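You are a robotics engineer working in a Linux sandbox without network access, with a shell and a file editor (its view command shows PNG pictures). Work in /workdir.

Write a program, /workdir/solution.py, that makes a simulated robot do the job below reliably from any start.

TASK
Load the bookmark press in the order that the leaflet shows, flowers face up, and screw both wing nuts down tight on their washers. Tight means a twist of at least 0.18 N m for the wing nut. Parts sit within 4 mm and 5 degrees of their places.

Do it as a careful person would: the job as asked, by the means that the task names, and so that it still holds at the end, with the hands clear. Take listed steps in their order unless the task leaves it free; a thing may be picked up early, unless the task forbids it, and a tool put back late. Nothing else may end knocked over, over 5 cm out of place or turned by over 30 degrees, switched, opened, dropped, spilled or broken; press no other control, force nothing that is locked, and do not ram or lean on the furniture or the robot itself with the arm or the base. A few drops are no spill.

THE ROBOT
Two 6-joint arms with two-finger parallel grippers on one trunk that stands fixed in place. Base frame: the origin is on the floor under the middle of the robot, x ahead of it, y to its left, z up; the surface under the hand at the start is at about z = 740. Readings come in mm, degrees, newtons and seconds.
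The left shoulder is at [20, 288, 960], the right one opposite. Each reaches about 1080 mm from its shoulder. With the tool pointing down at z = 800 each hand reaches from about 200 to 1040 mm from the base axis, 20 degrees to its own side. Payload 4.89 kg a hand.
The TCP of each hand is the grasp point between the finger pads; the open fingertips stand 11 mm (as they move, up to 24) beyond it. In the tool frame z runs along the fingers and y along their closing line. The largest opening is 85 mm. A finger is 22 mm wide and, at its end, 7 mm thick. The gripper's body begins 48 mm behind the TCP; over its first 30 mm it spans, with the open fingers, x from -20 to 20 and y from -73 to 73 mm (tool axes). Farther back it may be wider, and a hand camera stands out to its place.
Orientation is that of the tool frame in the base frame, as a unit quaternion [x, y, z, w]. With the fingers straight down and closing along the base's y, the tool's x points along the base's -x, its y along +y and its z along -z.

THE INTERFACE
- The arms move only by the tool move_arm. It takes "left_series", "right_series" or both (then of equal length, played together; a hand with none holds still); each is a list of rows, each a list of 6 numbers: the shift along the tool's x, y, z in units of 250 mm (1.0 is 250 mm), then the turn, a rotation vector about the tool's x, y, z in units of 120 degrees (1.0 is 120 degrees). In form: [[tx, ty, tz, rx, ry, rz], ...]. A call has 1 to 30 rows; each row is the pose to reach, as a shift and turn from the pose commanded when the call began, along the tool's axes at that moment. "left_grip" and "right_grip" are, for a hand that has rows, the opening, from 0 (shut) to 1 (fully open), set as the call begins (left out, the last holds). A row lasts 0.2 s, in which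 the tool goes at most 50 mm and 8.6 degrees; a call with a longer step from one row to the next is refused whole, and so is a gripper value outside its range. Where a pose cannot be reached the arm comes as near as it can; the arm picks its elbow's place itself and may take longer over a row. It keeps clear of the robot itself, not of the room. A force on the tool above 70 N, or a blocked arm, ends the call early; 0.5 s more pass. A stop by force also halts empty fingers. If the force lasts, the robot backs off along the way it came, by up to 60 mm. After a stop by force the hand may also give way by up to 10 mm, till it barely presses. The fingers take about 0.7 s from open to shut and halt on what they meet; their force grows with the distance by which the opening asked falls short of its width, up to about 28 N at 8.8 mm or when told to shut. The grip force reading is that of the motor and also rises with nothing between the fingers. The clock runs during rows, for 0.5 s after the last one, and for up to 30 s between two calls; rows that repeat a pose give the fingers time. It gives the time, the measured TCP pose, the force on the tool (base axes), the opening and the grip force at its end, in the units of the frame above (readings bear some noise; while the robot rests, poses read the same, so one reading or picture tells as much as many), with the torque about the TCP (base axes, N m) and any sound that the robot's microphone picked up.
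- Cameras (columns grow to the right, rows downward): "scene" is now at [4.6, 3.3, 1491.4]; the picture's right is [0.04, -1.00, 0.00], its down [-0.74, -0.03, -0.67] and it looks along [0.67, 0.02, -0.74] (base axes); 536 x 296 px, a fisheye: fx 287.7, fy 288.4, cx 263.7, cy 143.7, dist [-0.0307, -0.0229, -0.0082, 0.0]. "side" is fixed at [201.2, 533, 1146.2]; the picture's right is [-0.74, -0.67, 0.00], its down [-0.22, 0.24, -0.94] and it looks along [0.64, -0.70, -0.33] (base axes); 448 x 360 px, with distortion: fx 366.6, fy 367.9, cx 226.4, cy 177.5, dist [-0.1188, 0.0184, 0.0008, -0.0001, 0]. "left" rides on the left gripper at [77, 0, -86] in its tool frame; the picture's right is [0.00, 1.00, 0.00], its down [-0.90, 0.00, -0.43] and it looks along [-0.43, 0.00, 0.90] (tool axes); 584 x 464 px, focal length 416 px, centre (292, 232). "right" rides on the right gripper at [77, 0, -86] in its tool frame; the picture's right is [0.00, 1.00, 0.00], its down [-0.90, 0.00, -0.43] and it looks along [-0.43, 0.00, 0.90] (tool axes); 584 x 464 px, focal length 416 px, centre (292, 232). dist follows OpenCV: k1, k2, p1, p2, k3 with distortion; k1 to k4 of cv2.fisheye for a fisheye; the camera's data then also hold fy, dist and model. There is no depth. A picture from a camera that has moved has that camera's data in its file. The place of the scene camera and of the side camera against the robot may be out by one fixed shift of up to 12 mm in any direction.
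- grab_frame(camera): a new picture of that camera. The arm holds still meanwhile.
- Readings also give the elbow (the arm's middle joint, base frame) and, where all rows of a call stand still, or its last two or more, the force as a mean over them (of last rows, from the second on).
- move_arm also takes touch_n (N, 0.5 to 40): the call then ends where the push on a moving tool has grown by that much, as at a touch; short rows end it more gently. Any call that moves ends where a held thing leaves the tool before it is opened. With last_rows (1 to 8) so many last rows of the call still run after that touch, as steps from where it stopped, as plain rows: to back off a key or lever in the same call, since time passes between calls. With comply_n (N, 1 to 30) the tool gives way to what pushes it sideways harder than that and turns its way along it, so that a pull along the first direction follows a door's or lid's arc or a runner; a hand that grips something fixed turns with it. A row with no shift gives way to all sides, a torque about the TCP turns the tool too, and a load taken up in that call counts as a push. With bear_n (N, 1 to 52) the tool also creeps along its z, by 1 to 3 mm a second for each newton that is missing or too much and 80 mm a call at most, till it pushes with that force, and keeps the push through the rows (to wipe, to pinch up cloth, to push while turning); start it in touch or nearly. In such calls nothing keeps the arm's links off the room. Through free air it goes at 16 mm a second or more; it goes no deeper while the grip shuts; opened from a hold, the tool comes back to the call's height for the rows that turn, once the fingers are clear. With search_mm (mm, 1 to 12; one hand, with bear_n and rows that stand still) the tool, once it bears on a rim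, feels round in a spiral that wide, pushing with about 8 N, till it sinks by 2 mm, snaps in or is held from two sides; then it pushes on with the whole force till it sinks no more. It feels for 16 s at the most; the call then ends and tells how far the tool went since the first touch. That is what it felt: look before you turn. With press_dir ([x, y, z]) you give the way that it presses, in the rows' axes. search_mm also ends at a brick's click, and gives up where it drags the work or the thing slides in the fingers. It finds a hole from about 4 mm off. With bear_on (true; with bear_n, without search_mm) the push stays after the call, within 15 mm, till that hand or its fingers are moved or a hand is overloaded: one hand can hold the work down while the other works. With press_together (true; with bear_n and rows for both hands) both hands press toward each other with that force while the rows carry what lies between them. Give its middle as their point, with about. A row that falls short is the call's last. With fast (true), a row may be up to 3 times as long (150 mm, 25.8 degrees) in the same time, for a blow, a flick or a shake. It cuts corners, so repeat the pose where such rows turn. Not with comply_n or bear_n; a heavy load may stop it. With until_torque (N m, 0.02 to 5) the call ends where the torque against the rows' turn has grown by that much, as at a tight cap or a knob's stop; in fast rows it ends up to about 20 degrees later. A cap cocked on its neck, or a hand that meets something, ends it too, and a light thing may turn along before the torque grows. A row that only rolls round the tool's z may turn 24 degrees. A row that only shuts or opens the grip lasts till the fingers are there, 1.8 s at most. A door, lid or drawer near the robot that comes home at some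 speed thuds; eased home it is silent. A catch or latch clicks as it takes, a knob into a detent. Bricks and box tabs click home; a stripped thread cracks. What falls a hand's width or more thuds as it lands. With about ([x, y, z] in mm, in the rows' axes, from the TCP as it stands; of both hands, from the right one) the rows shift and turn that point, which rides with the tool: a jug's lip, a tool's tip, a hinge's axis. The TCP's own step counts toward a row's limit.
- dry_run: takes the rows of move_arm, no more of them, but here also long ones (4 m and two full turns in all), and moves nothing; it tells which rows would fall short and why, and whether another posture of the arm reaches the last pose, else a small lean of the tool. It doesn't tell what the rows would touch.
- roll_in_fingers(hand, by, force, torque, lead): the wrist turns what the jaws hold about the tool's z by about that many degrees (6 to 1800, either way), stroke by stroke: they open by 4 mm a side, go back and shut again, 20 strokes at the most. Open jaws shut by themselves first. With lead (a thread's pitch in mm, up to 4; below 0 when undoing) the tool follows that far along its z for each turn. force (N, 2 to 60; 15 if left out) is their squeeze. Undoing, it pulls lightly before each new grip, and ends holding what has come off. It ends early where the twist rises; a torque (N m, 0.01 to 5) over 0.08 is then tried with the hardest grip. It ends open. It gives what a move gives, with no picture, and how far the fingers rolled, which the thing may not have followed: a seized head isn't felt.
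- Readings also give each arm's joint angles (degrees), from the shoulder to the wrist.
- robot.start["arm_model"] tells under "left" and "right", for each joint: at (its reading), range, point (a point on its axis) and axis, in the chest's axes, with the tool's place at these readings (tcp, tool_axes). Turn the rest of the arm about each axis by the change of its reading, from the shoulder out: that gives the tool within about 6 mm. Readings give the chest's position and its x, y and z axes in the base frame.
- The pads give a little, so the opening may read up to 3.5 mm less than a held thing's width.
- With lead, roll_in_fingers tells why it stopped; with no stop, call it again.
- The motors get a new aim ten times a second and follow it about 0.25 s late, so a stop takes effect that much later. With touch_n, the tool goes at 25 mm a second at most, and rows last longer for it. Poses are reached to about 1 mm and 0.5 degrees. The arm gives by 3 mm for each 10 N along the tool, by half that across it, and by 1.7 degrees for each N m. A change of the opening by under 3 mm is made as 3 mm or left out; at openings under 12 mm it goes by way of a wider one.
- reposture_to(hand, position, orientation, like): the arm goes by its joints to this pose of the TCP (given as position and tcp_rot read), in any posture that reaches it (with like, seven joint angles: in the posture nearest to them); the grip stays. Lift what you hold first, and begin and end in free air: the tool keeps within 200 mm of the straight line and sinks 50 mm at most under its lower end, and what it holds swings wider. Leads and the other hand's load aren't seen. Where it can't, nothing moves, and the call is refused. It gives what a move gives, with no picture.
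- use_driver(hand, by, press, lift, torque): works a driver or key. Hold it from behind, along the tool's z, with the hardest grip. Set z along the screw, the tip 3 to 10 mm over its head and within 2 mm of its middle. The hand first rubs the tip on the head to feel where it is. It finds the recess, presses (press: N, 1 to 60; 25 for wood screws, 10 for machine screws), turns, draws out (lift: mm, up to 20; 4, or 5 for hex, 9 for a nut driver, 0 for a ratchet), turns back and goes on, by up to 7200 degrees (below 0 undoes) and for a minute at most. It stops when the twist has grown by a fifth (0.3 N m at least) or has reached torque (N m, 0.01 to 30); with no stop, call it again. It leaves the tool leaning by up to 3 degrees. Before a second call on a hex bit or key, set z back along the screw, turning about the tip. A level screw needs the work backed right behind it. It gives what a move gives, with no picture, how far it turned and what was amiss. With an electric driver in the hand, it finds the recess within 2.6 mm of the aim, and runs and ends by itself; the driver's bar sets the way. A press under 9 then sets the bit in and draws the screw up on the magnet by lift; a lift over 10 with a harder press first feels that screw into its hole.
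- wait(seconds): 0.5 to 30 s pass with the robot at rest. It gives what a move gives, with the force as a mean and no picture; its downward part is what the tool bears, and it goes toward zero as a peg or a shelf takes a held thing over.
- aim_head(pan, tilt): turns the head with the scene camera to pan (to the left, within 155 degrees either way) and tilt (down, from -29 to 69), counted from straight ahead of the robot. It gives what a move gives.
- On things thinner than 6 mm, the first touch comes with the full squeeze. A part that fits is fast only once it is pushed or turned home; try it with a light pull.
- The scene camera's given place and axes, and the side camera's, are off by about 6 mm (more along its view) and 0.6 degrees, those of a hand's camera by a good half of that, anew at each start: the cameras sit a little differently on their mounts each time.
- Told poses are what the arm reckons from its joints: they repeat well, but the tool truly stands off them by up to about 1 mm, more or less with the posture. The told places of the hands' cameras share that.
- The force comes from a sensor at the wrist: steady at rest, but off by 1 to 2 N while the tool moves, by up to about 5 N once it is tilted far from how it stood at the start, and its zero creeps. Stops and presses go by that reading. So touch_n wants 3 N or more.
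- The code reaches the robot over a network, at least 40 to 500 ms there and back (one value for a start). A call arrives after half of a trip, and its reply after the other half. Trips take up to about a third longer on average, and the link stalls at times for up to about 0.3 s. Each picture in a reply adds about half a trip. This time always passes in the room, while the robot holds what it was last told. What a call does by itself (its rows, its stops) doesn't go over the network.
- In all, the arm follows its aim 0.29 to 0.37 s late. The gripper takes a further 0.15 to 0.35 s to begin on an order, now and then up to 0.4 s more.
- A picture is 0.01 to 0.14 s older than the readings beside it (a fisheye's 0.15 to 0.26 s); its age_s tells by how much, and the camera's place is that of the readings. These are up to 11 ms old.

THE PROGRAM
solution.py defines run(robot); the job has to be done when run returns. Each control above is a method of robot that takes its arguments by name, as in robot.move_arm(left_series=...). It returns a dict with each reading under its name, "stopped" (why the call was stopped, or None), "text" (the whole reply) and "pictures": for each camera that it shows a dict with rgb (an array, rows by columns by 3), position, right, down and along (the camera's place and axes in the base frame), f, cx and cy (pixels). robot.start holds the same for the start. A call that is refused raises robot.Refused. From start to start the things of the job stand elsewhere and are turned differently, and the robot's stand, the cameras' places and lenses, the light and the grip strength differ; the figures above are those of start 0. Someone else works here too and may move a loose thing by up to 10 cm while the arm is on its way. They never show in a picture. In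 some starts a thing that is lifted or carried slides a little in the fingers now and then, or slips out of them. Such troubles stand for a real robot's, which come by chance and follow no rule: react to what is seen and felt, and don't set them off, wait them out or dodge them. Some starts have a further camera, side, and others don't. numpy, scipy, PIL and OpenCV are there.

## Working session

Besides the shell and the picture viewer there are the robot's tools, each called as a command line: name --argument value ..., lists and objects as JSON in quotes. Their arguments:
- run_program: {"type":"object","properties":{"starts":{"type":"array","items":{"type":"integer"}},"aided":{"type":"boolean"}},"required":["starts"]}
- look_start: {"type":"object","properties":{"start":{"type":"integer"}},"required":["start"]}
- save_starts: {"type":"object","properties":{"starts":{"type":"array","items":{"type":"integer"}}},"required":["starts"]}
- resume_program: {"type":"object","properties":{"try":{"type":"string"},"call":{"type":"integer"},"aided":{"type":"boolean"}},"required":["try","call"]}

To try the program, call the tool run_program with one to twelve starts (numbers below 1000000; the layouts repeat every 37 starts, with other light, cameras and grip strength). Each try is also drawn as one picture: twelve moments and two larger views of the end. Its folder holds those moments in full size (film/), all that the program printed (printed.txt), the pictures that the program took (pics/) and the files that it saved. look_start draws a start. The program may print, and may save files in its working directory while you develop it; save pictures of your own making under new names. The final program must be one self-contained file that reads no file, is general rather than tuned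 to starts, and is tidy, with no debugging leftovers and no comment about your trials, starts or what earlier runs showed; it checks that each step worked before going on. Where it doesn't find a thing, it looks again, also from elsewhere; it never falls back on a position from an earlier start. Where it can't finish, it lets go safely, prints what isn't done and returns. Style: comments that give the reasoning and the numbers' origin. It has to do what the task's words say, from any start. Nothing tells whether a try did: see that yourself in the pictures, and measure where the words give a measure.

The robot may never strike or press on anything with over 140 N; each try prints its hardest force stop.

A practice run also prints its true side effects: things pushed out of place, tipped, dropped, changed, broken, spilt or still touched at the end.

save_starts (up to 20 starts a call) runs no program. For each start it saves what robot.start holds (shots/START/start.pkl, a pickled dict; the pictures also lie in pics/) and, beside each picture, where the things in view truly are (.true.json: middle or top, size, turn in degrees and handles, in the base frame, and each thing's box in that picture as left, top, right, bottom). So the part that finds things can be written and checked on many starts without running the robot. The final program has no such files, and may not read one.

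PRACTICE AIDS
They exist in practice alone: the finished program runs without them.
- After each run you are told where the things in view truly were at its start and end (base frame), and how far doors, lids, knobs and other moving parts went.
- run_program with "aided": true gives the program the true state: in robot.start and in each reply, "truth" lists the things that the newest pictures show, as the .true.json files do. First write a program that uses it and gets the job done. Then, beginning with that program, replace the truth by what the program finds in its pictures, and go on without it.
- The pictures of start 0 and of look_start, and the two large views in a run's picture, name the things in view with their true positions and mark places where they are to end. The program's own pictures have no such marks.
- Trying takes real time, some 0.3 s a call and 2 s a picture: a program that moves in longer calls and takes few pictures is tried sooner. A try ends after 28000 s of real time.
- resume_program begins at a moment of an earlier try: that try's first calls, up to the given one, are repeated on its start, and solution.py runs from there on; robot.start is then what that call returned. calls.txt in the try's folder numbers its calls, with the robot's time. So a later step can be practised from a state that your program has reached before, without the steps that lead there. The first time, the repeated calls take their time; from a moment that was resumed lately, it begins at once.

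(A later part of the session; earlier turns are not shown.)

run_program --starts '[111,115,116,117,119,120,121,122]' --aided false

```text
start 111: the program ran to its end; ended at 1256 s after 601 calls; force stops 0; side effects: none; picture: runs/030_start111/film.png
truly, at the start (base frame, mm): press base middle [827.0, -82.0, 781.0], turned -63.0 degrees; white blotter middle [847.0, 157.0, 751.0], turned -92.0 degrees; cover card middle [931.0, 152.0, 751.0], turned -94.0 degrees; pink blotter middle [739.0, -324.0, 751.0], turned -95.0 degrees; cover card middle [824.0, -330.0, 751.0], turned -93.0 degrees; blue blotter middle [909.0, -336.0, 751.0], turned -93.0 degrees; cover card middle [994.0, -342.0, 751.0], turned -95.0 degrees; green blotter middle [677.0, 167.0, 751.0], turned -94.0 degrees; cover card middle [762.0, 162.0, 751.0], turned -92.0 degrees; top board middle [958.0, -62.0, 747.0], turned -91.0 degrees; thick washer middle [677.0, 44.0, 743.0], turned 7.0 degrees; thick washer middle [649.0, -171.0, 743.0], turned 60.0 degrees; wing nut middle [695.0, -102.0, 749.0], turned -49.0 degrees; wing nut middle [933.0, -206.0, 749.0], turned 165.0 degrees; viola seed tin middle [758.0, -550.0, 748.0], turned -82.0 degrees; green mailer left inner wall middle [748.0, -669.0, 741.0], turned to 0.0 degrees (shut 90.0, open 0.0)
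truly, at the end (base frame, mm): press base middle [769.0, -80.0, 781.0], turned -90.0 degrees; white blotter middle [769.0, -80.0, 758.0], turned -90.0 degrees; cover card middle [769.0, -80.0, 778.0], turned -90.0 degrees; pink blotter middle [770.0, -80.0, 766.0], turned -90.0 degrees; cover card middle [769.0, -79.0, 770.0], turned -90.0 degrees; blue blotter middle [769.0, -80.0, 774.0], turned -90.0 degrees; cover card middle [769.0, -80.0, 786.0], turned -90.0 degrees; green blotter middle [769.0, -80.0, 782.0], turned -90.0 degrees; cover card middle [769.0, -80.0, 762.0], turned -90.0 degrees; top board middle [769.0, -80.0, 795.0], turned -90.0 degrees; thick washer middle [770.0, -7.0, 804.0], turned -11.0 degrees; thick washer middle [770.0, -153.0, 804.0], turned 22.0 degrees; wing nut middle [769.0, -153.0, 817.0], turned 140.0 degrees; wing nut middle [769.0, -7.0, 817.0], turned -72.0 degrees; viola seed tin middle [758.0, -550.0, 748.0], turned -82.0 degrees; green mailer left inner wall middle [748.0, -669.0, 741.0], turned to 0.0 degrees (shut 90.0, open 0.0)
truly, parts that move: green mailer left inner wall turns from 90 (shut) to 0 (open) degrees: 0 at the start, 0 to 0 on the way, 0 at the end
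The leaflet's order: base, white, card, pink, card, blue, card, green, card, board
The job is done.
end board {1: ['washer', 'nut', 'tight'], -1: ['washer', 'nut', 'tight']}

start 115: the program ran to its end; ended at 1661 s after 735 calls; force stops 0; side effects: none; picture: runs/030_start115/film.png
truly, at the start (base frame, mm): press base middle [894.0, -89.0, 781.0], turned -89.0 degrees; white blotter middle [913.0, 162.0, 751.0], turned -83.0 degrees; cover card middle [998.0, 172.0, 751.0], turned -85.0 degrees; pink blotter middle [713.0, -378.0, 751.0], turned -81.0 degrees; cover card middle [796.0, -363.0, 751.0], turned -79.0 degrees; blue blotter middle [880.0, -348.0, 751.0], turned -79.0 degrees; cover card middle [964.0, -332.0, 751.0], turned -81.0 degrees; green blotter middle [745.0, 143.0, 751.0], turned -85.0 degrees; cover card middle [829.0, 153.0, 751.0], turned -83.0 degrees; top board middle [1020.0, -129.0, 747.0], turned -89.0 degrees; thick washer middle [892.0, -210.0, 743.0], turned 52.0 degrees; thick washer middle [679.0, 44.0, 743.0], turned -170.0 degrees; wing nut middle [795.0, -45.0, 749.0], turned 121.0 degrees; wing nut middle [699.0, -12.0, 749.0], turned -46.0 degrees; batten rest middle [843.0, -354.0, 744.0], turned -80.0 degrees; viola seed tin middle [808.0, -550.0, 748.0], turned -82.0 degrees
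truly, at the end (base frame, mm): press base middle [729.0, -166.0, 781.0], turned -89.0 degrees; white blotter middle [729.0, -166.0, 758.0], turned -89.0 degrees; cover card middle [730.0, -167.0, 786.0], turned -89.0 degrees; pink blotter middle [729.0, -166.0, 766.0], turned -89.0 degrees; cover card middle [729.0, -165.0, 762.0], turned -89.0 degrees; blue blotter middle [730.0, -166.0, 774.0], turned -89.0 degrees; cover card middle [730.0, -166.0, 778.0], turned -89.0 degrees; green blotter middle [730.0, -167.0, 782.0], turned -89.0 degrees; cover card middle [730.0, -166.0, 770.0], turned -89.0 degrees; top board middle [730.0, -166.0, 795.0], turned -89.0 degrees; thick washer middle [727.0, -92.0, 804.0], turned 30.0 degrees; thick washer middle [731.0, -239.0, 804.0], turned -164.0 degrees; wing nut middle [727.0, -93.0, 817.0], turned -7.0 degrees; wing nut middle [730.0, -239.0, 817.0], turned -165.0 degrees; viola seed tin middle [808.0, -550.0, 748.0], turned -82.0 degrees; green mailer left front ear middle [715.0, -747.0, 741.0], turned to -0.0 degrees (shut 90.0, open 0.0)
truly, parts that move: green mailer left front ear turns from 90 (shut) to 0 (open) degrees: -0 at the start, -0 to -0 on the way, -0 at the end
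The leaflet's order: base, white, card, pink, card, blue, card, green, card, board
While trying to put on layer 1 (white): stopped in row 4 (left hand): the held thing left the tool; the commanded pose is now the measured one
While trying to put on layer 9 (board): stopped in row 8 (right hand): the held thing left the tool; the commanded pose is now the measured one
While trying to put on a wing nut: the fingers met something beside the nut
The job is done.
end board {1: ['washer', 'nut', 'tight'], -1: ['washer', 'nut', 'tight']}

start 116: the program ran to its end; ended at 1340 s after 635 calls; force stops 0; side effects: none; picture: runs/030_start116/film.png
truly, at the start (base frame, mm): press base middle [832.0, -97.0, 781.0], turned -74.0 degrees; white blotter middle [843.0, 105.0, 751.0], turned -89.0 degrees; cover card middle [928.0, 105.0, 751.0], turned -91.0 degrees; pink blotter middle [671.0, -403.0, 751.0], turned -89.0 degrees; cover card middle [756.0, -399.0, 751.0], turned -87.0 degrees; blue blotter middle [841.0, -396.0, 751.0], turned -87.0 degrees; cover card middle [926.0, -393.0, 751.0], turned -89.0 degrees; green blotter middle [673.0, 105.0, 751.0], turned -91.0 degrees; cover card middle [758.0, 105.0, 751.0], turned -89.0 degrees; top board middle [962.0, -114.0, 747.0], turned -91.0 degrees; thick washer middle [642.0, -114.0, 743.0], turned -20.0 degrees; thick washer middle [753.0, -163.0, 743.0], turned -2.0 degrees; wing nut middle [638.0, -50.0, 749.0], turned -103.0 degrees; wing nut middle [713.0, -118.0, 749.0], turned 77.0 degrees; batten rest middle [804.0, -397.0, 744.0], turned -88.0 degrees; batten rest middle [805.0, 105.0, 744.0], turned -90.0 degrees
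truly, at the end (base frame, mm): press base middle [795.0, -98.0, 781.0], turned -90.0 degrees; white blotter middle [795.0, -97.0, 758.0], turned -90.0 degrees; cover card middle [794.0, -97.0, 786.0], turned -90.0 degrees; pink blotter middle [795.0, -97.0, 766.0], turned -91.0 degrees; cover card middle [796.0, -97.0, 762.0], turned -90.0 degrees; blue blotter middle [794.0, -98.0, 774.0], turned -90.0 degrees; cover card middle [794.0, -97.0, 778.0], turned -90.0 degrees; green blotter middle [794.0, -97.0, 782.0], turned -90.0 degrees; cover card middle [794.0, -98.0, 770.0], turned -90.0 degrees; top board middle [794.0, -98.0, 795.0], turned -90.0 degrees; thick washer middle [794.0, -170.0, 804.0], turned -22.0 degrees; thick washer middle [796.0, -25.0, 804.0], turned -43.0 degrees; wing nut middle [795.0, -171.0, 817.0], turned -11.0 degrees; wing nut middle [795.0, -25.0, 817.0], turned 131.0 degrees; viola seed tin middle [758.0, -600.0, 748.0], turned -82.0 degrees; batten rest middle [804.0, -397.0, 744.0], turned -88.0 degrees
The leaflet's order: base, white, card, pink, card, blue, card, green, card, board
While trying to put on layer 8 (card): stopped in row 6 (left hand): the held thing left the tool; the commanded pose is now the measured one
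The job is done.
end board {1: ['washer', 'nut', 'tight'], -1: ['washer', 'nut', 'tight']}

start 117: the program ran to its end; ended at 1326 s after 611 calls; force stops 0; side effects: none; picture: runs/030_start117/film.png
truly, at the start (base frame, mm): press base middle [827.0, -91.0, 781.0], turned 88.0 degrees; white blotter middle [854.0, 117.0, 751.0], turned -88.0 degrees; cover card middle [939.0, 118.0, 751.0], turned -90.0 degrees; pink blotter middle [684.0, -412.0, 751.0], turned -82.0 degrees; cover card middle [768.0, -398.0, 751.0], turned -80.0 degrees; blue blotter middle [852.0, -384.0, 751.0], turned -80.0 degrees; cover card middle [936.0, -370.0, 751.0], turned -82.0 degrees; green blotter middle [684.0, 115.0, 751.0], turned -90.0 degrees; cover card middle [769.0, 116.0, 751.0], turned -88.0 degrees; top board middle [913.0, -164.0, 747.0], turned -85.0 degrees; thick washer middle [676.0, -170.0, 743.0], turned -80.0 degrees; thick washer middle [759.0, -221.0, 743.0], turned -15.0 degrees; wing nut middle [752.0, -74.0, 749.0], turned -22.0 degrees; wing nut middle [690.0, -265.0, 749.0], turned -47.0 degrees; batten rest middle [817.0, 116.0, 744.0], turned -89.0 degrees; viola seed tin middle [758.0, -600.0, 748.0], turned -82.0 degrees
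truly, at the end (base frame, mm): press base middle [787.0, -91.0, 781.0], turned 90.0 degrees; white blotter middle [788.0, -91.0, 758.0], turned -90.0 degrees; cover card middle [787.0, -91.0, 786.0], turned -90.0 degrees; pink blotter middle [788.0, -92.0, 766.0], turned -90.0 degrees; cover card middle [787.0, -92.0, 762.0], turned -90.0 degrees; blue blotter middle [787.0, -91.0, 774.0], turned -90.0 degrees; cover card middle [787.0, -92.0, 778.0], turned -90.0 degrees; green blotter middle [787.0, -91.0, 782.0], turned -90.0 degrees; cover card middle [787.0, -91.0, 770.0], turned -90.0 degrees; top board middle [787.0, -91.0, 795.0], turned -90.0 degrees; thick washer middle [788.0, -163.0, 804.0], turned -116.0 degrees; thick washer middle [787.0, -18.0, 804.0], turned -18.0 degrees; wing nut middle [787.0, -18.0, 817.0], turned -161.0 degrees; wing nut middle [787.0, -164.0, 817.0], turned 174.0 degrees; viola seed tin middle [758.0, -600.0, 748.0], turned -82.0 degrees; batten rest middle [815.0, -390.0, 744.0], turned -81.0 degrees
The leaflet's order: base, white, card, pink, card, blue, card, green, card, board
The job is done.
end board {1: ['washer', 'nut', 'tight'], -1: ['washer', 'nut', 'tight']}

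start 119: the program ran to its end; ended at 1593 s after 660 calls; force stops 0; side effects: none; picture: runs/030_start119/film.png
truly, at the start (base frame, mm): press base middle [847.0, -142.0, 781.0], turned -84.0 degrees; white blotter middle [855.0, 55.0, 751.0], turned -91.0 degrees; cover card middle [940.0, 52.0, 751.0], turned -93.0 degrees; pink blotter middle [662.0, -472.0, 751.0], turned -86.0 degrees; cover card middle [747.0, -464.0, 751.0], turned -84.0 degrees; blue blotter middle [831.0, -456.0, 751.0], turned -84.0 degrees; cover card middle [916.0, -448.0, 751.0], turned -86.0 degrees; green blotter middle [685.0, 62.0, 751.0], turned -93.0 degrees; cover card middle [770.0, 59.0, 751.0], turned -91.0 degrees; top board middle [940.0, -144.0, 747.0], turned -87.0 degrees; thick washer middle [728.0, -76.0, 743.0], turned -173.0 degrees; thick washer middle [766.0, -177.0, 743.0], turned 140.0 degrees; wing nut middle [717.0, -200.0, 749.0], turned 69.0 degrees; wing nut middle [759.0, -305.0, 749.0], turned -114.0 degrees; batten rest middle [794.0, -460.0, 744.0], turned -85.0 degrees; batten rest middle [818.0, 57.0, 744.0], turned -92.0 degrees
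truly, at the end (base frame, mm): press base middle [692.0, -193.0, 781.0], turned -91.0 degrees; white blotter middle [692.0, -193.0, 758.0], turned -91.0 degrees; cover card middle [692.0, -194.0, 786.0], turned -90.0 degrees; pink blotter middle [692.0, -193.0, 766.0], turned -91.0 degrees; cover card middle [693.0, -193.0, 762.0], turned -91.0 degrees; blue blotter middle [692.0, -194.0, 774.0], turned -90.0 degrees; cover card middle [692.0, -194.0, 778.0], turned -90.0 degrees; green blotter middle [692.0, -194.0, 782.0], turned -90.0 degrees; cover card middle [692.0, -193.0, 770.0], turned -90.0 degrees; top board middle [692.0, -194.0, 795.0], turned -90.0 degrees; thick washer middle [693.0, -121.0, 804.0], turned -165.0 degrees; thick washer middle [691.0, -267.0, 804.0], turned 137.0 degrees; wing nut middle [691.0, -266.0, 817.0], turned -177.0 degrees; wing nut middle [693.0, -120.0, 817.0], turned -45.0 degrees; batten rest middle [794.0, -460.0, 744.0], turned -85.0 degrees; viola seed tin middle [758.0, -650.0, 748.0], turned -82.0 degrees
The leaflet's order: base, white, card, pink, card, blue, card, green, card, board
The job is done.
end board {1: ['washer', 'nut', 'tight'], -1: ['washer', 'nut', 'tight']}

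start 120: the program ran to its end; ended at 1791 s after 840 calls; force stops 0; side effects: none; picture: runs/030_start120/film.png
truly, at the start (base frame, mm): press base middle [819.0, -96.0, 781.0], turned -70.0 degrees; white blotter middle [846.0, 112.0, 751.0], turned -89.0 degrees; cover card middle [931.0, 112.0, 751.0], turned -91.0 degrees; pink blotter middle [672.0, -392.0, 751.0], turned -99.0 degrees; cover card middle [756.0, -404.0, 751.0], turned -97.0 degrees; blue blotter middle [840.0, -416.0, 751.0], turned -97.0 degrees; cover card middle [924.0, -428.0, 751.0], turned -99.0 degrees; green blotter middle [676.0, 112.0, 751.0], turned -91.0 degrees; cover card middle [761.0, 112.0, 751.0], turned -89.0 degrees; top board middle [944.0, -125.0, 747.0], turned -91.0 degrees; thick washer middle [720.0, -186.0, 743.0], turned 6.0 degrees; thick washer middle [695.0, -10.0, 743.0], turned -169.0 degrees; wing nut middle [695.0, -112.0, 749.0], turned 37.0 degrees; wing nut middle [770.0, -246.0, 749.0], turned -49.0 degrees; batten rest middle [809.0, 112.0, 744.0], turned -90.0 degrees
truly, at the end (base frame, mm): press base middle [797.0, -95.0, 781.0], turned -88.0 degrees; white blotter middle [797.0, -95.0, 758.0], turned -88.0 degrees; cover card middle [798.0, -95.0, 786.0], turned -88.0 degrees; pink blotter middle [798.0, -95.0, 766.0], turned -88.0 degrees; cover card middle [798.0, -95.0, 762.0], turned -88.0 degrees; blue blotter middle [797.0, -94.0, 774.0], turned -88.0 degrees; cover card middle [797.0, -95.0, 778.0], turned 92.0 degrees; green blotter middle [798.0, -95.0, 782.0], turned -88.0 degrees; cover card middle [797.0, -94.0, 770.0], turned -88.0 degrees; top board middle [797.0, -96.0, 795.0], turned -88.0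 degrees; thick washer middle [801.0, -168.0, 805.0], turned -48.0 degrees; thick washer middle [795.0, -23.0, 804.0], turned 105.0 degrees; wing nut middle [800.0, -168.0, 817.0], turned -161.0 degrees; wing nut middle [795.0, -22.0, 817.0], turned -178.0 degrees; viola seed tin middle [758.0, -600.0, 748.0], turned -82.0 degrees; batten rest middle [803.0, -411.0, 744.0], turned -98.0 degrees
The leaflet's order: base, white, card, pink, card, blue, card, green, card, board
While trying to put on layer 6 (card): stopped in row 4 (right hand): the held thing left the tool; the commanded pose is now the measured one
While trying to look over the table: the fallen card wasn't gripped
While trying to look over the table: the fallen card wasn't gripped
While trying to look over the table: the fallen card wasn't gripped
While trying to put on layer 6 (card): stopped in row 3 (right hand): the held thing left the tool; the commanded pose is now the measured one
While trying to look over the table: stopped in row 6 (right hand): the held thing left the tool; the commanded pose is now the measured one
While trying to put on a wing nut: the nut wouldn't go on the stud
The job is done.
end board {1: ['washer', 'nut', 'tight'], -1: ['washer', 'nut', 'tight']}

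start 121: the program ran to its end; ended at 1486 s after 686 calls; force stops 0; side effects: none; picture: runs/030_start121/film.png
truly, at the start (base frame, mm): press base middle [831.0, -109.0, 781.0], turned -92.0 degrees; white blotter middle [848.0, 105.0, 751.0], turned -88.0 degrees; cover card middle [933.0, 107.0, 751.0], turned -90.0 degrees; pink blotter middle [740.0, -415.0, 751.0], turned -79.0 degrees; cover card middle [823.0, -398.0, 751.0], turned -77.0 degrees; blue blotter middle [906.0, -381.0, 751.0], turned -77.0 degrees; cover card middle [990.0, -364.0, 751.0], turned -79.0 degrees; green blotter middle [679.0, 101.0, 751.0], turned -90.0 degrees; cover card middle [764.0, 103.0, 751.0], turned -88.0 degrees; top board middle [927.0, -127.0, 747.0], turned -96.0 degrees; thick washer middle [737.0, -127.0, 743.0], turned -139.0 degrees; thick washer middle [831.0, -241.0, 743.0], turned 157.0 degrees; wing nut middle [650.0, -198.0, 749.0], turned 67.0 degrees; wing nut middle [710.0, -30.0, 749.0], turned 3.0 degrees; batten rest middle [811.0, 104.0, 744.0], turned -89.0 degrees; viola seed tin middle [758.0, -600.0, 748.0], turned -82.0 degrees
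truly, at the end (base frame, mm): press base middle [791.0, -98.0, 781.0], turned -91.0 degrees; white blotter middle [791.0, -98.0, 758.0], turned -91.0 degrees; cover card middle [792.0, -98.0, 778.0], turned -91.0 degrees; pink blotter middle [790.0, -98.0, 766.0], turned 89.0 degrees; cover card middle [790.0, -98.0, 762.0], turned -91.0 degrees; blue blotter middle [792.0, -98.0, 774.0], turned -91.0 degrees; cover card middle [792.0, -98.0, 786.0], turned -91.0 degrees; green blotter middle [792.0, -99.0, 782.0], turned -91.0 degrees; cover card middle [792.0, -98.0, 770.0], turned -91.0 degrees; top board middle [792.0, -98.0, 794.0], turned -91.0 degrees; thick washer middle [790.0, -171.0, 804.0], turned 168.0 degrees; thick washer middle [792.0, -24.0, 804.0], turned 150.0 degrees; wing nut middle [789.0, -171.0, 817.0], turned 124.0 degrees; wing nut middle [793.0, -25.0, 817.0], turned 138.0 degrees; viola seed tin middle [758.0, -600.0, 748.0], turned -82.0 degrees; batten rest middle [811.0, 104.0, 744.0], turned -89.0 degrees
The leaflet's order: base, white, card, pink, card, blue, card, green, card, board
While trying to put on layer 3 (pink): stopped in row 3 (right hand): the held thing left the tool; the commanded pose is now the measured one
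While trying to look over the table: the fallen pink wasn't gripped
While trying to put on layer 4 (card): stopped in row 4 (left hand): the held thing left the tool; the commanded pose is now the measured one
The job is done.
end board {1: ['washer', 'nut', 'tight'], -1: ['washer', 'nut', 'tight']}

start 122: the program ran to its end; ended at 2087 s after 980 calls; force stops 0; side effects: none; picture: runs/030_start122/film.png
truly, at the start (base frame, mm): press base middle [794.0, -159.0, 781.0], turned -92.0 degrees; white blotter middle [851.0, 109.0, 751.0], turned -87.0 degrees; cover card middle [936.0, 111.0, 751.0], turned -89.0 degrees; pink blotter middle [668.0, -363.0, 751.0], turned -103.0 degrees; cover card middle [751.0, -380.0, 751.0], turned -101.0 degrees; blue blotter middle [834.0, -398.0, 751.0], turned -101.0 degrees; cover card middle [918.0, -415.0, 751.0], turned -103.0 degrees; green blotter middle [681.0, 103.0, 751.0], turned -89.0 degrees; cover card middle [766.0, 106.0, 751.0], turned -87.0 degrees; top board middle [940.0, -108.0, 747.0], turned -105.0 degrees; thick washer middle [833.0, -26.0, 743.0], turned 143.0 degrees; thick washer middle [671.0, -33.0, 743.0], turned 70.0 degrees; wing nut middle [769.0, -22.0, 749.0], turned -138.0 degrees; wing nut middle [712.0, -215.0, 749.0], turned -9.0 degrees; batten rest middle [798.0, -390.0, 744.0], turned -102.0 degrees; batten rest middle [813.0, 108.0, 744.0], turned -88.0 degrees
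truly, at the end (base frame, mm): press base middle [720.0, -165.0, 781.0], turned -90.0 degrees; white blotter middle [770.0, 58.0, 758.0], turned -88.0 degrees; cover card middle [936.0, 111.0, 751.0], turned -89.0 degrees; pink blotter middle [668.0, -363.0, 751.0], turned -103.0 degrees; cover card middle [769.0, 57.0, 762.0], turned -88.0 degrees; blue blotter middle [834.0, -398.0, 751.0], turned -101.0 degrees; cover card middle [918.0, -415.0, 751.0], turned -103.0 degrees; green blotter middle [681.0, 103.0, 751.0], turned -89.0 degrees; cover card middle [766.0, 106.0, 751.0], turned -87.0 degrees; top board middle [940.0, -108.0, 747.0], turned -105.0 degrees; thick washer middle [833.0, -26.0, 743.0], turned 143.0 degrees; thick washer middle [671.0, -33.0, 743.0], turned 70.0 degrees; wing nut middle [769.0, -22.0, 749.0], turned -138.0 degrees; wing nut middle [720.0, -15.0, 749.0], turned -8.0 degrees; viola seed tin middle [758.0, -600.0, 748.0], turned -82.0 degrees; batten rest middle [798.0, -390.0, 744.0], turned -102.0 degrees
The leaflet's order: base, white, card, pink, card, blue, card, green, card, board
While trying to put on layer 1 (white): stopped in row 5 (left hand): the held thing left the tool; the commanded pose is now the measured one
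While trying to put on layer 2 (card): the stud doesn't show through the hole
While trying to put on layer 3 (pink): the stud doesn't show where it should
While trying to look over the table: the press wasn't seen
While trying to look over the table: the press wasn't seen
While trying to look over the table: the press wasn't seen
While trying to look over the table: the press wasn't seen
While trying to look over the table: the press wasn't seen
While trying to look over the table: the press wasn't seen
While trying to look over the table: the press wasn't seen
While trying to look over the table: the press wasn't seen
While trying to look over the table: the press wasn't seen
While trying to look over the table: the press wasn't seen
While trying to look over the table: the press wasn't seen
While trying to look over the table: the press wasn't seen
While trying to look over the table: the press wasn't seen
Not done: put on pink, put on card, put on blue, put on card, put on green, put on card, put on board, put on a washer, put on a wing nut, tighten it, put on a washer, put on a wing nut, tighten it
end card {1: [], -1: []}
```

```bash
cd /workdir; ls; ls runs | tail -30; wc -l src/*.py
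```

```text
dev
pics
runs
shots
solution.py
src
start0
tmp
019_start35
019_start4
019_start7
020_start0
021_start1
021_start18
021_start2
021_start22
021_start35
021_start7
022_start0
023_start0
024_start1
025_start1
026_start1
027_start113
027_start118
027_start129
027_start133
027_start146
028_start114
029_start114
030_start111
030_start115
030_start116
030_start117
030_start119
030_start120
030_start121
030_start122
  320 src/a_core.py
  536 src/b_vision.py
   45 src/c_calibrate.py
   54 src/c_fallen.py
   46 src/c_leaflet.py
  163 src/d_bench.py
  158 src/e_plan.py
  586 src/f_job.py
   25 src/g_run.py
 1933 total
```

```bash
cd /workdir; ls runs/030_start122; grep -n -E "STEP|>>" runs/030_start122/log.txt | head -300 | cut -c1-220
```

```text
calls.txt
film
film.png
log.txt
pics
printed.txt
rec.pkl
solution.py
states.pkl
1:   >> STEP 0 look over the table
7:   >> view 0
11:   >> view 1
15:   >> view 2
19:   >> view 3
29:   >> view 4
33:   >> view 5
37:   >> view 6
41:   >> view 7
47:   >> view 8
51:   >> view 9
52:   >> cal left 740.4000000000001 [-3.82  0.43  2.13  0.3   0.05  0.32] 0.1126313337628091
58:   >> view 10
62:   >> view 11
66:   >> view 12
70:   >> view 13
80:   >> view 14
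84:   >> view 15
88:   >> view 16
92:   >> view 17
98:   >> view 18
102:   >> view 19
103:   >> cal right 739.6 [ 3.82  0.34  3.44  0.42  0.14 -0.03] 0.21489747352883254
104:   >> stock [ 794.31 -157.75  740.4     0.      0.     88.05] base [('white', 850, 109), ('pink', 668, -362), ('blue', 834, -397), ('green', 680, 104), ('card', 918, -414), ('card', 936, 112), ('card', 751, -379), ('
105:   >> STEP 50 read the leaflet
109:   >> view 20
112:   >> STEP 53 bring the press within both hands' reach
113:   >> site [ 720.  -164.   740.4    0.     0.    90. ] [('nut', array([ 712.15, -214.59]))]
117:   >> view 21
121:   >> view 22
122:   >> refit nut 1.5 [-0.24  0.25  0.    0.    0.    0.  ] [1. 1. 1.] [1.  1.  0.8]
129:   >> pick right nut [ 711.94 -214.62  739.6     0.      0.     -8.65] miss [ 0.06  0.02  0.35 -0.07  0.01  0.11] gap 15.6
147:   >> view 23
148:   >> refit base 1.5 [ 0.2  -0.    1.22  0.    0.    0.07] [1. 1.] [1. 1.]
149:   >> top base (1.217963597501921, ('base', False))
150:   >> stud [-0.31  0.09] [1.  0.8] 1.08
151:   >> far [ 0.18 -0.5   0.    0.    0.    0.  ] [1.  1.  0.9]
155:   >> view 24
156:   >> refit base 1.5 [-0.08  1.97  0.    0.    0.    0.  ] [1. 1.] [1.   0.98]
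163:   >> pick right base [ 794.3  -157.67  739.6     0.      0.     88.04] miss [-0.2  -0.03  0.5   0.02  0.32 -0.01] gap 53.9
174:   >> STEP 79 put on layer 1 (white)
180:   >> view 25
181:   >> refit base 1.5 [ 0.55  0.53  1.8   0.    0.   -0.03] [1. 1.] [1. 1.]
182:   >> top base (1.8041545690578005, ('base', False))
183:   >> stud [-0.35 -0.54] [0.96 0.55] 1.06
184:   >> far [0.29 0.04 0.   0.   0.   0.  ] [1.   1.   0.65]
188:   >> view 26
192:   >> view 27
193:   >> refit white 1.5 [-0.18 -0.09  0.    0.    0.    0.  ] [1. 1. 1. 0. 1. 1.] [1.   1.   1.   0.95 0.7 ]
200:   >> pick left white [851.16 109.49 749.4    0.     0.   -87.15] miss [ 0.24  0.31  0.4   0.14 -0.07 -0.25] gap 53.9
213:   >> STEP 95 look over the table
223:   >> view 28
227:   >> view 29
231:   >> view 30
235:   >> view 31
239:   >> view 32
243:   >> view 33
247:   >> view 34
253:   >> view 35
257:   >> view 36
261:   >> view 37
265:   >> view 38
266:   >> stock [769.97  57.84 740.4    0.     0.    93.  ] white [('pink', 668, -362), ('blue', 834, -396), ('green', 680, 104), ('card', 918, -414), ('card', 751, -379), ('card', 936, 112), ('board', 939, -106), ('wash
272:   >> view 39
276:   >> view 40
280:   >> view 41
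284:   >> view 42
290:   >> view 43
294:   >> view 44
298:   >> view 45
302:   >> view 46
303:   >> stock [770.06  57.09 740.4    0.     0.    92.72] white [('pink', 668, -362), ('blue', 835, -397), ('green', 680, 104), ('card', 918, -414), ('card', 936, 111), ('card', 751, -379), ('board', 939, -106), ('wash
309:   >> view 47
313:   >> view 48
317:   >> view 49
321:   >> view 50
327:   >> view 51
331:   >> view 52
335:   >> view 53
339:   >> view 54
340:   >> stock [770.    57.73 740.4    0.     0.    91.65] white [('pink', 668, -362), ('blue', 835, -397), ('green', 680, 104), ('card', 751, -379), ('card', 918, -413), ('card', 936, 111), ('board', 939, -106), ('wash
341:   >> STEP 157 put on layer 2 (card)
345:   >> view 55
346:   >> refit white 1.5 [-0.42 -1.46  0.92  0.    0.    0.68] [1. 1.] [0.95 1.  ]
347:   >> top white (0.9208916118444677, ('white', True))
348:   >> stud [-0.04  0.47] [1. 0.] 1.02
349:   >> far [-0.49  0.44  0.    0.    0.    0.  ] [0.   0.12 0.35]
353:   >> view 56
357:   >> view 57
358:   >> refit card 1.5 [-0.44 -0.26  0.    0.    0.    0.  ] [0.98 0.98 1.   0.   1.   1.  ] [1.   1.   1.   1.   0.45]
365:   >> pick right card [ 751.77 -379.63  748.6     0.      0.     79.25] miss [-0.27 -0.17  0.8   0.2  -0.07  0.09] gap 53.9
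385:   >> view 58
386:   >> refit card 1.5 [-0.21  0.09 -0.17  0.    0.16 -0.18] [0.64 0.66 0.   0.   0.   1.  ] [1.   0.97 1.  ]
387:   >> stud [-1.89 -0.73] [0.68 0.35] 1.06
388:   >> stud [-0.88  1.23] [0.39 0.3 ] 0.82
389:   >> stud [ 2.39 -2.04] [0.04 0.2 ] 0.66
390:   >> stud [ 2.19 -1.29] [0.11 0.35] 0.66
391:   >> STEP 176 look over the table
413:   >> view 59
417:   >> view 60
421:   >> view 61
425:   >> view 62
431:   >> view 63
435:   >> view 64
439:   >> view 65
443:   >> view 66
444:   >> stock [770.17  57.63 740.4    0.     0.    92.99] white [('pink', 668, -362), ('blue', 834, -397), ('green', 681, 104), ('card', 918, -414), ('card', 751, -380), ('card', 935, 112), ('board', 939, -106), ('wash
450:   >> view 67
454:   >> view 68
458:   >> view 69
462:   >> view 70
468:   >> view 71
472:   >> view 72
476:   >> view 73
480:   >> view 74
481:   >> stock [770.09  56.93 740.4    0.     0.    92.71] white [('pink', 668, -362), ('blue', 835, -396), ('green', 681, 104), ('card', 918, -414), ('card', 936, 111), ('card', 751, -380), ('board', 940, -107), ('wash
487:   >> view 75
491:   >> view 76
495:   >> view 77
499:   >> view 78
505:   >> view 79
509:   >> view 80
513:   >> view 81
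517:   >> view 82
518:   >> stock [769.78  57.7  740.4    0.     0.    91.6 ] white [('pink', 668, -362), ('blue', 835, -396), ('green', 681, 104), ('card', 750, -379), ('card', 918, -413), ('card', 936, 111), ('board', 940, -107), ('wash
519:   >> STEP 238 put on layer 2 (card)
523:   >> view 83
524:   >> refit white 1.5 [-0.5  -1.83  0.91  0.    0.    0.75] [1. 1.] [1. 1.]
525:   >> top white (0.9106765961655583, ('white', True))
526:   >> stud [-0.14  0.4 ] [0.96 0.  ] 1.09
527:   >> far [-0.17  0.22  0.    0.    0.    0.  ] [0.   0.06 0.3 ]
531:   >> view 84
535:   >> view 85
536:   >> refit card 1.5 [-0.27 -0.31  0.    0.    0.    0.  ] [0.98 0.98 1.   0.   1.   1.  ] [1.  1.  1.  1.  0.3]
551:   >> pick right card [ 751.06 -379.67  748.6     0.      0.     79.33] miss [-0.36  0.77  0.1  -0.2  -0.03 -0.32] gap 53.9
579:   >> view 86
580:   >> refit card 1.5 [-0.1  -0.   -0.25  0.    0.15 -0.06] [0.64 0.66 0.   0.   0.   1.  ] [1.  1.  0.7]
581:   >> stud [-1.58  0.12] [0.61 0.35] 1.11
582:   >> stud [-0.92  2.03] [0.18 0.55] 0.9
583:   >> stud [-0.48 -2.35] [0.18 0.5 ] 0.75
584:   >> stud [ 1.63 -1.89] [0.14 0.3 ] 0.72
598:   >> view 87
599:   >> refit card 1.5 [-0.   -0.    0.02  0.   -0.03  0.03] [0.64 0.66 0.   0.   0.   1.  ] [1.   0.97 0.7 ]
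600:   >> in -12.450121752969267 0.08456479311834711 [0.53 0.2  0.24]
603:   >> lower [ 0.19 -0.04 -0.32  0.08 -0.02 -0.12] [0.36 0.26 0.12]
608:   >> STEP 275 put on layer 3 (pink)
612:   >> view 88
613:   >> refit card 1.5 [-0.6  -1.35  1.1   0.    0.   -0.06] [1. 1.] [1.  0.7]
614:   >> top card (1.0966808799962564, ('card', False))
615:   >> stud [0.32 2.32] [0.07 0.3 ] 0.49
616:   >> stud [-0.92 -2.01] [0.07 0.35] 0.47
617:   >> stud [0.5  0.65] [0.29 0.35] 0.43
618:   >> stud [-0.21 -0.71] [0.21 0.35] 0.42
619:   >> STEP 277 look over the table
625:   >> view 89
629:   >> view 90
633:   >> view 91
637:   >> view 92
643:   >> view 93
647:   >> view 94
651:   >> view 95
655:   >> view 96
656:   >> stock [768.44  58.06 739.6    0.     0.    92.29] card [('pink', 668, -362), ('blue', 835, -396), ('green', 681, 104), ('card', 918, -413), ('card', 936, 111), ('board', 940, -107), ('washer', 833, -24), ('wash
662:   >> view 97
666:   >> view 98
670:   >> view 99
674:   >> view 100
680:   >> view 101
684:   >> view 102
688:   >> view 103
692:   >> view 104
693:   >> stock [768.44  58.06 739.6    0.     0.    92.29] card [('pink', 668, -362), ('blue', 835, -396), ('green', 681, 104), ('card', 918, -413), ('card', 936, 111), ('board', 940, -107), ('washer', 833, -24), ('wash
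699:   >> view 105
703:   >> view 106
707:   >> view 107
711:   >> view 108
717:   >> view 109
721:   >> view 110
725:   >> view 111
729:   >> view 112
730:   >> stock [768.44  58.06 739.6    0.     0.    92.29] card [('pink', 668, -362), ('blue', 835, -396), ('green', 681, 104), ('card', 918, -413), ('card', 936, 111), ('board', 940, -107), ('washer', 833, -24), ('wash
731:   >> STEP 331 look over the table
737:   >> view 113
741:   >> view 114
745:   >> view 115
749:   >> view 116
755:   >> view 117
759:   >> view 118
763:   >> view 119
767:   >> view 120
768:   >> stock [768.44  58.06 739.6    0.     0.    92.29] card [('pink', 668, -362), ('blue', 835, -396), ('green', 681, 104), ('card', 918, -413), ('card', 936, 111), ('board', 940, -107), ('washer', 833, -24), ('wash
774:   >> view 121
778:   >> view 122
782:   >> view 123
786:   >> view 124
792:   >> view 125
796:   >> view 126
800:   >> view 127
804:   >> view 128
805:   >> stock [768.44  58.06 739.6    0.     0.    92.29] card [('pink', 668, -362), ('blue', 835, -396), ('green', 681, 104), ('card', 918, -413), ('card', 936, 111), ('board', 940, -107), ('washer', 833, -24), ('wash
811:   >> view 129
815:   >> view 130
819:   >> view 131
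823:   >> view 132
829:   >> view 133
833:   >> view 134
837:   >> view 135
841:   >> view 136
842:   >> stock [768.44  58.06 739.6    0.     0.    92.29] card [('pink', 668, -362), ('blue', 835, -396), ('green', 681, 104), ('card', 918, -413), ('card', 936, 111), ('board', 940, -107), ('washer', 833, -24), ('wash
843:   >> STEP 385 look over the table
849:   >> view 137
853:   >> view 138
857:   >> view 139
861:   >> view 140
867:   >> view 141
871:   >> view 142
875:   >> view 143
879:   >> view 144
880:   >> stock [768.44  58.06 739.6    0.     0.    92.29] card [('pink', 668, -362), ('blue', 835, -396), ('green', 681, 104), ('card', 918, -413), ('card', 936, 111), ('board', 940, -107), ('washer', 833, -24), ('wash
886:   >> view 145
890:   >> view 146
894:   >> view 147
898:   >> view 148
904:   >> view 149
908:   >> view 150
912:   >> view 151
916:   >> view 152
917:   >> stock [768.44  58.06 739.6    0.     0.    92.29] card [('pink', 668, -362), ('blue', 835, -396), ('green', 681, 104), ('card', 918, -413), ('card', 936, 111), ('board', 940, -107), ('washer', 833, -24), ('wash
923:   >> view 153
927:   >> view 154
931:   >> view 155
935:   >> view 156
941:   >> view 157
945:   >> view 158
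949:   >> view 159
953:   >> view 160
954:   >> stock [768.44  58.06 739.6    0.     0.    92.29] card [('pink', 668, -362), ('blue', 835, -396), ('green', 681, 104), ('card', 918, -413), ('card', 936, 111), ('board', 940, -107), ('washer', 833, -24), ('wash
955:   >> STEP 439 look over the table
961:   >> view 161
965:   >> view 162
969:   >> view 163
973:   >> view 164
979:   >> view 165
983:   >> view 166
987:   >> view 167
991:   >> view 168
992:   >> stock [768.44  58.06 739.6    0.     0.    92.29] card [('pink', 668, -362), ('blue', 835, -396), ('green', 681, 104), ('card', 918, -413), ('card', 936, 111), ('board', 940, -107), ('washer', 833, -24), ('wash
998:   >> view 169
1002:   >> view 170
1006:   >> view 171
1010:   >> view 172
1016:   >> view 173
1020:   >> view 174
1024:   >> view 175
1028:   >> view 176
1029:   >> stock [768.44  58.06 739.6    0.     0.    92.29] card [('pink', 668, -362), ('blue', 835, -396), ('green', 681, 104), ('card', 918, -413), ('card', 936, 111), ('board', 940, -107), ('washer', 833, -24), ('was
1035:   >> view 177
1039:   >> view 178
1043:   >> view 179
1047:   >> view 180
1053:   >> view 181
1057:   >> view 182
1061:   >> view 183
1065:   >> view 184
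1066:   >> stock [768.44  58.06 739.6    0.     0.    92.29] card [('pink', 668, -362), ('blue', 835, -396), ('green', 681, 104), ('card', 918, -413), ('card', 936, 111), ('board', 940, -107), ('washer', 833, -24), ('was
1067:   >> STEP 493 look over the table
1073:   >> view 185
1077:   >> view 186
1081:   >> view 187
1085:   >> view 188
1091:   >> view 189
1095:   >> view 190
1099:   >> view 191
1103:   >> view 192
1104:   >> stock [768.44  58.06 739.6    0.     0.    92.29] card [('pink', 668, -362), ('blue', 835, -396), ('green', 681, 104), ('card', 918, -413), ('card', 936, 111), ('board', 940, -107), ('washer', 833, -24), ('was
1110:   >> view 193
1114:   >> view 194
1118:   >> view 195
1122:   >> view 196
1128:   >> view 197
1132:   >> view 198
1136:   >> view 199
1140:   >> view 200
1141:   >> stock [768.44  58.06 739.6    0.     0.    92.29] card [('pink', 668, -362), ('blue', 835, -396), ('green', 681, 104), ('card', 918, -413), ('card', 936, 111), ('board', 940, -107), ('washer', 833, -24), ('was
1147:   >> view 201
1151:   >> view 202
1155:   >> view 203
1159:   >> view 204
1165:   >> view 205
1169:   >> view 206
1173:   >> view 207
1177:   >> view 208
1178:   >> stock [768.44  58.06 739.6    0.     0.    92.29] card [('pink', 668, -362), ('blue', 835, -396), ('green', 681, 104), ('card', 918, -413), ('card', 936, 111), ('board', 940, -107), ('washer', 833, -24), ('was
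1179:   >> STEP 547 look over the table
1185:   >> view 209
1189:   >> view 210
1193:   >> view 211
1197:   >> view 212
1203:   >> view 213
1207:   >> view 214
```

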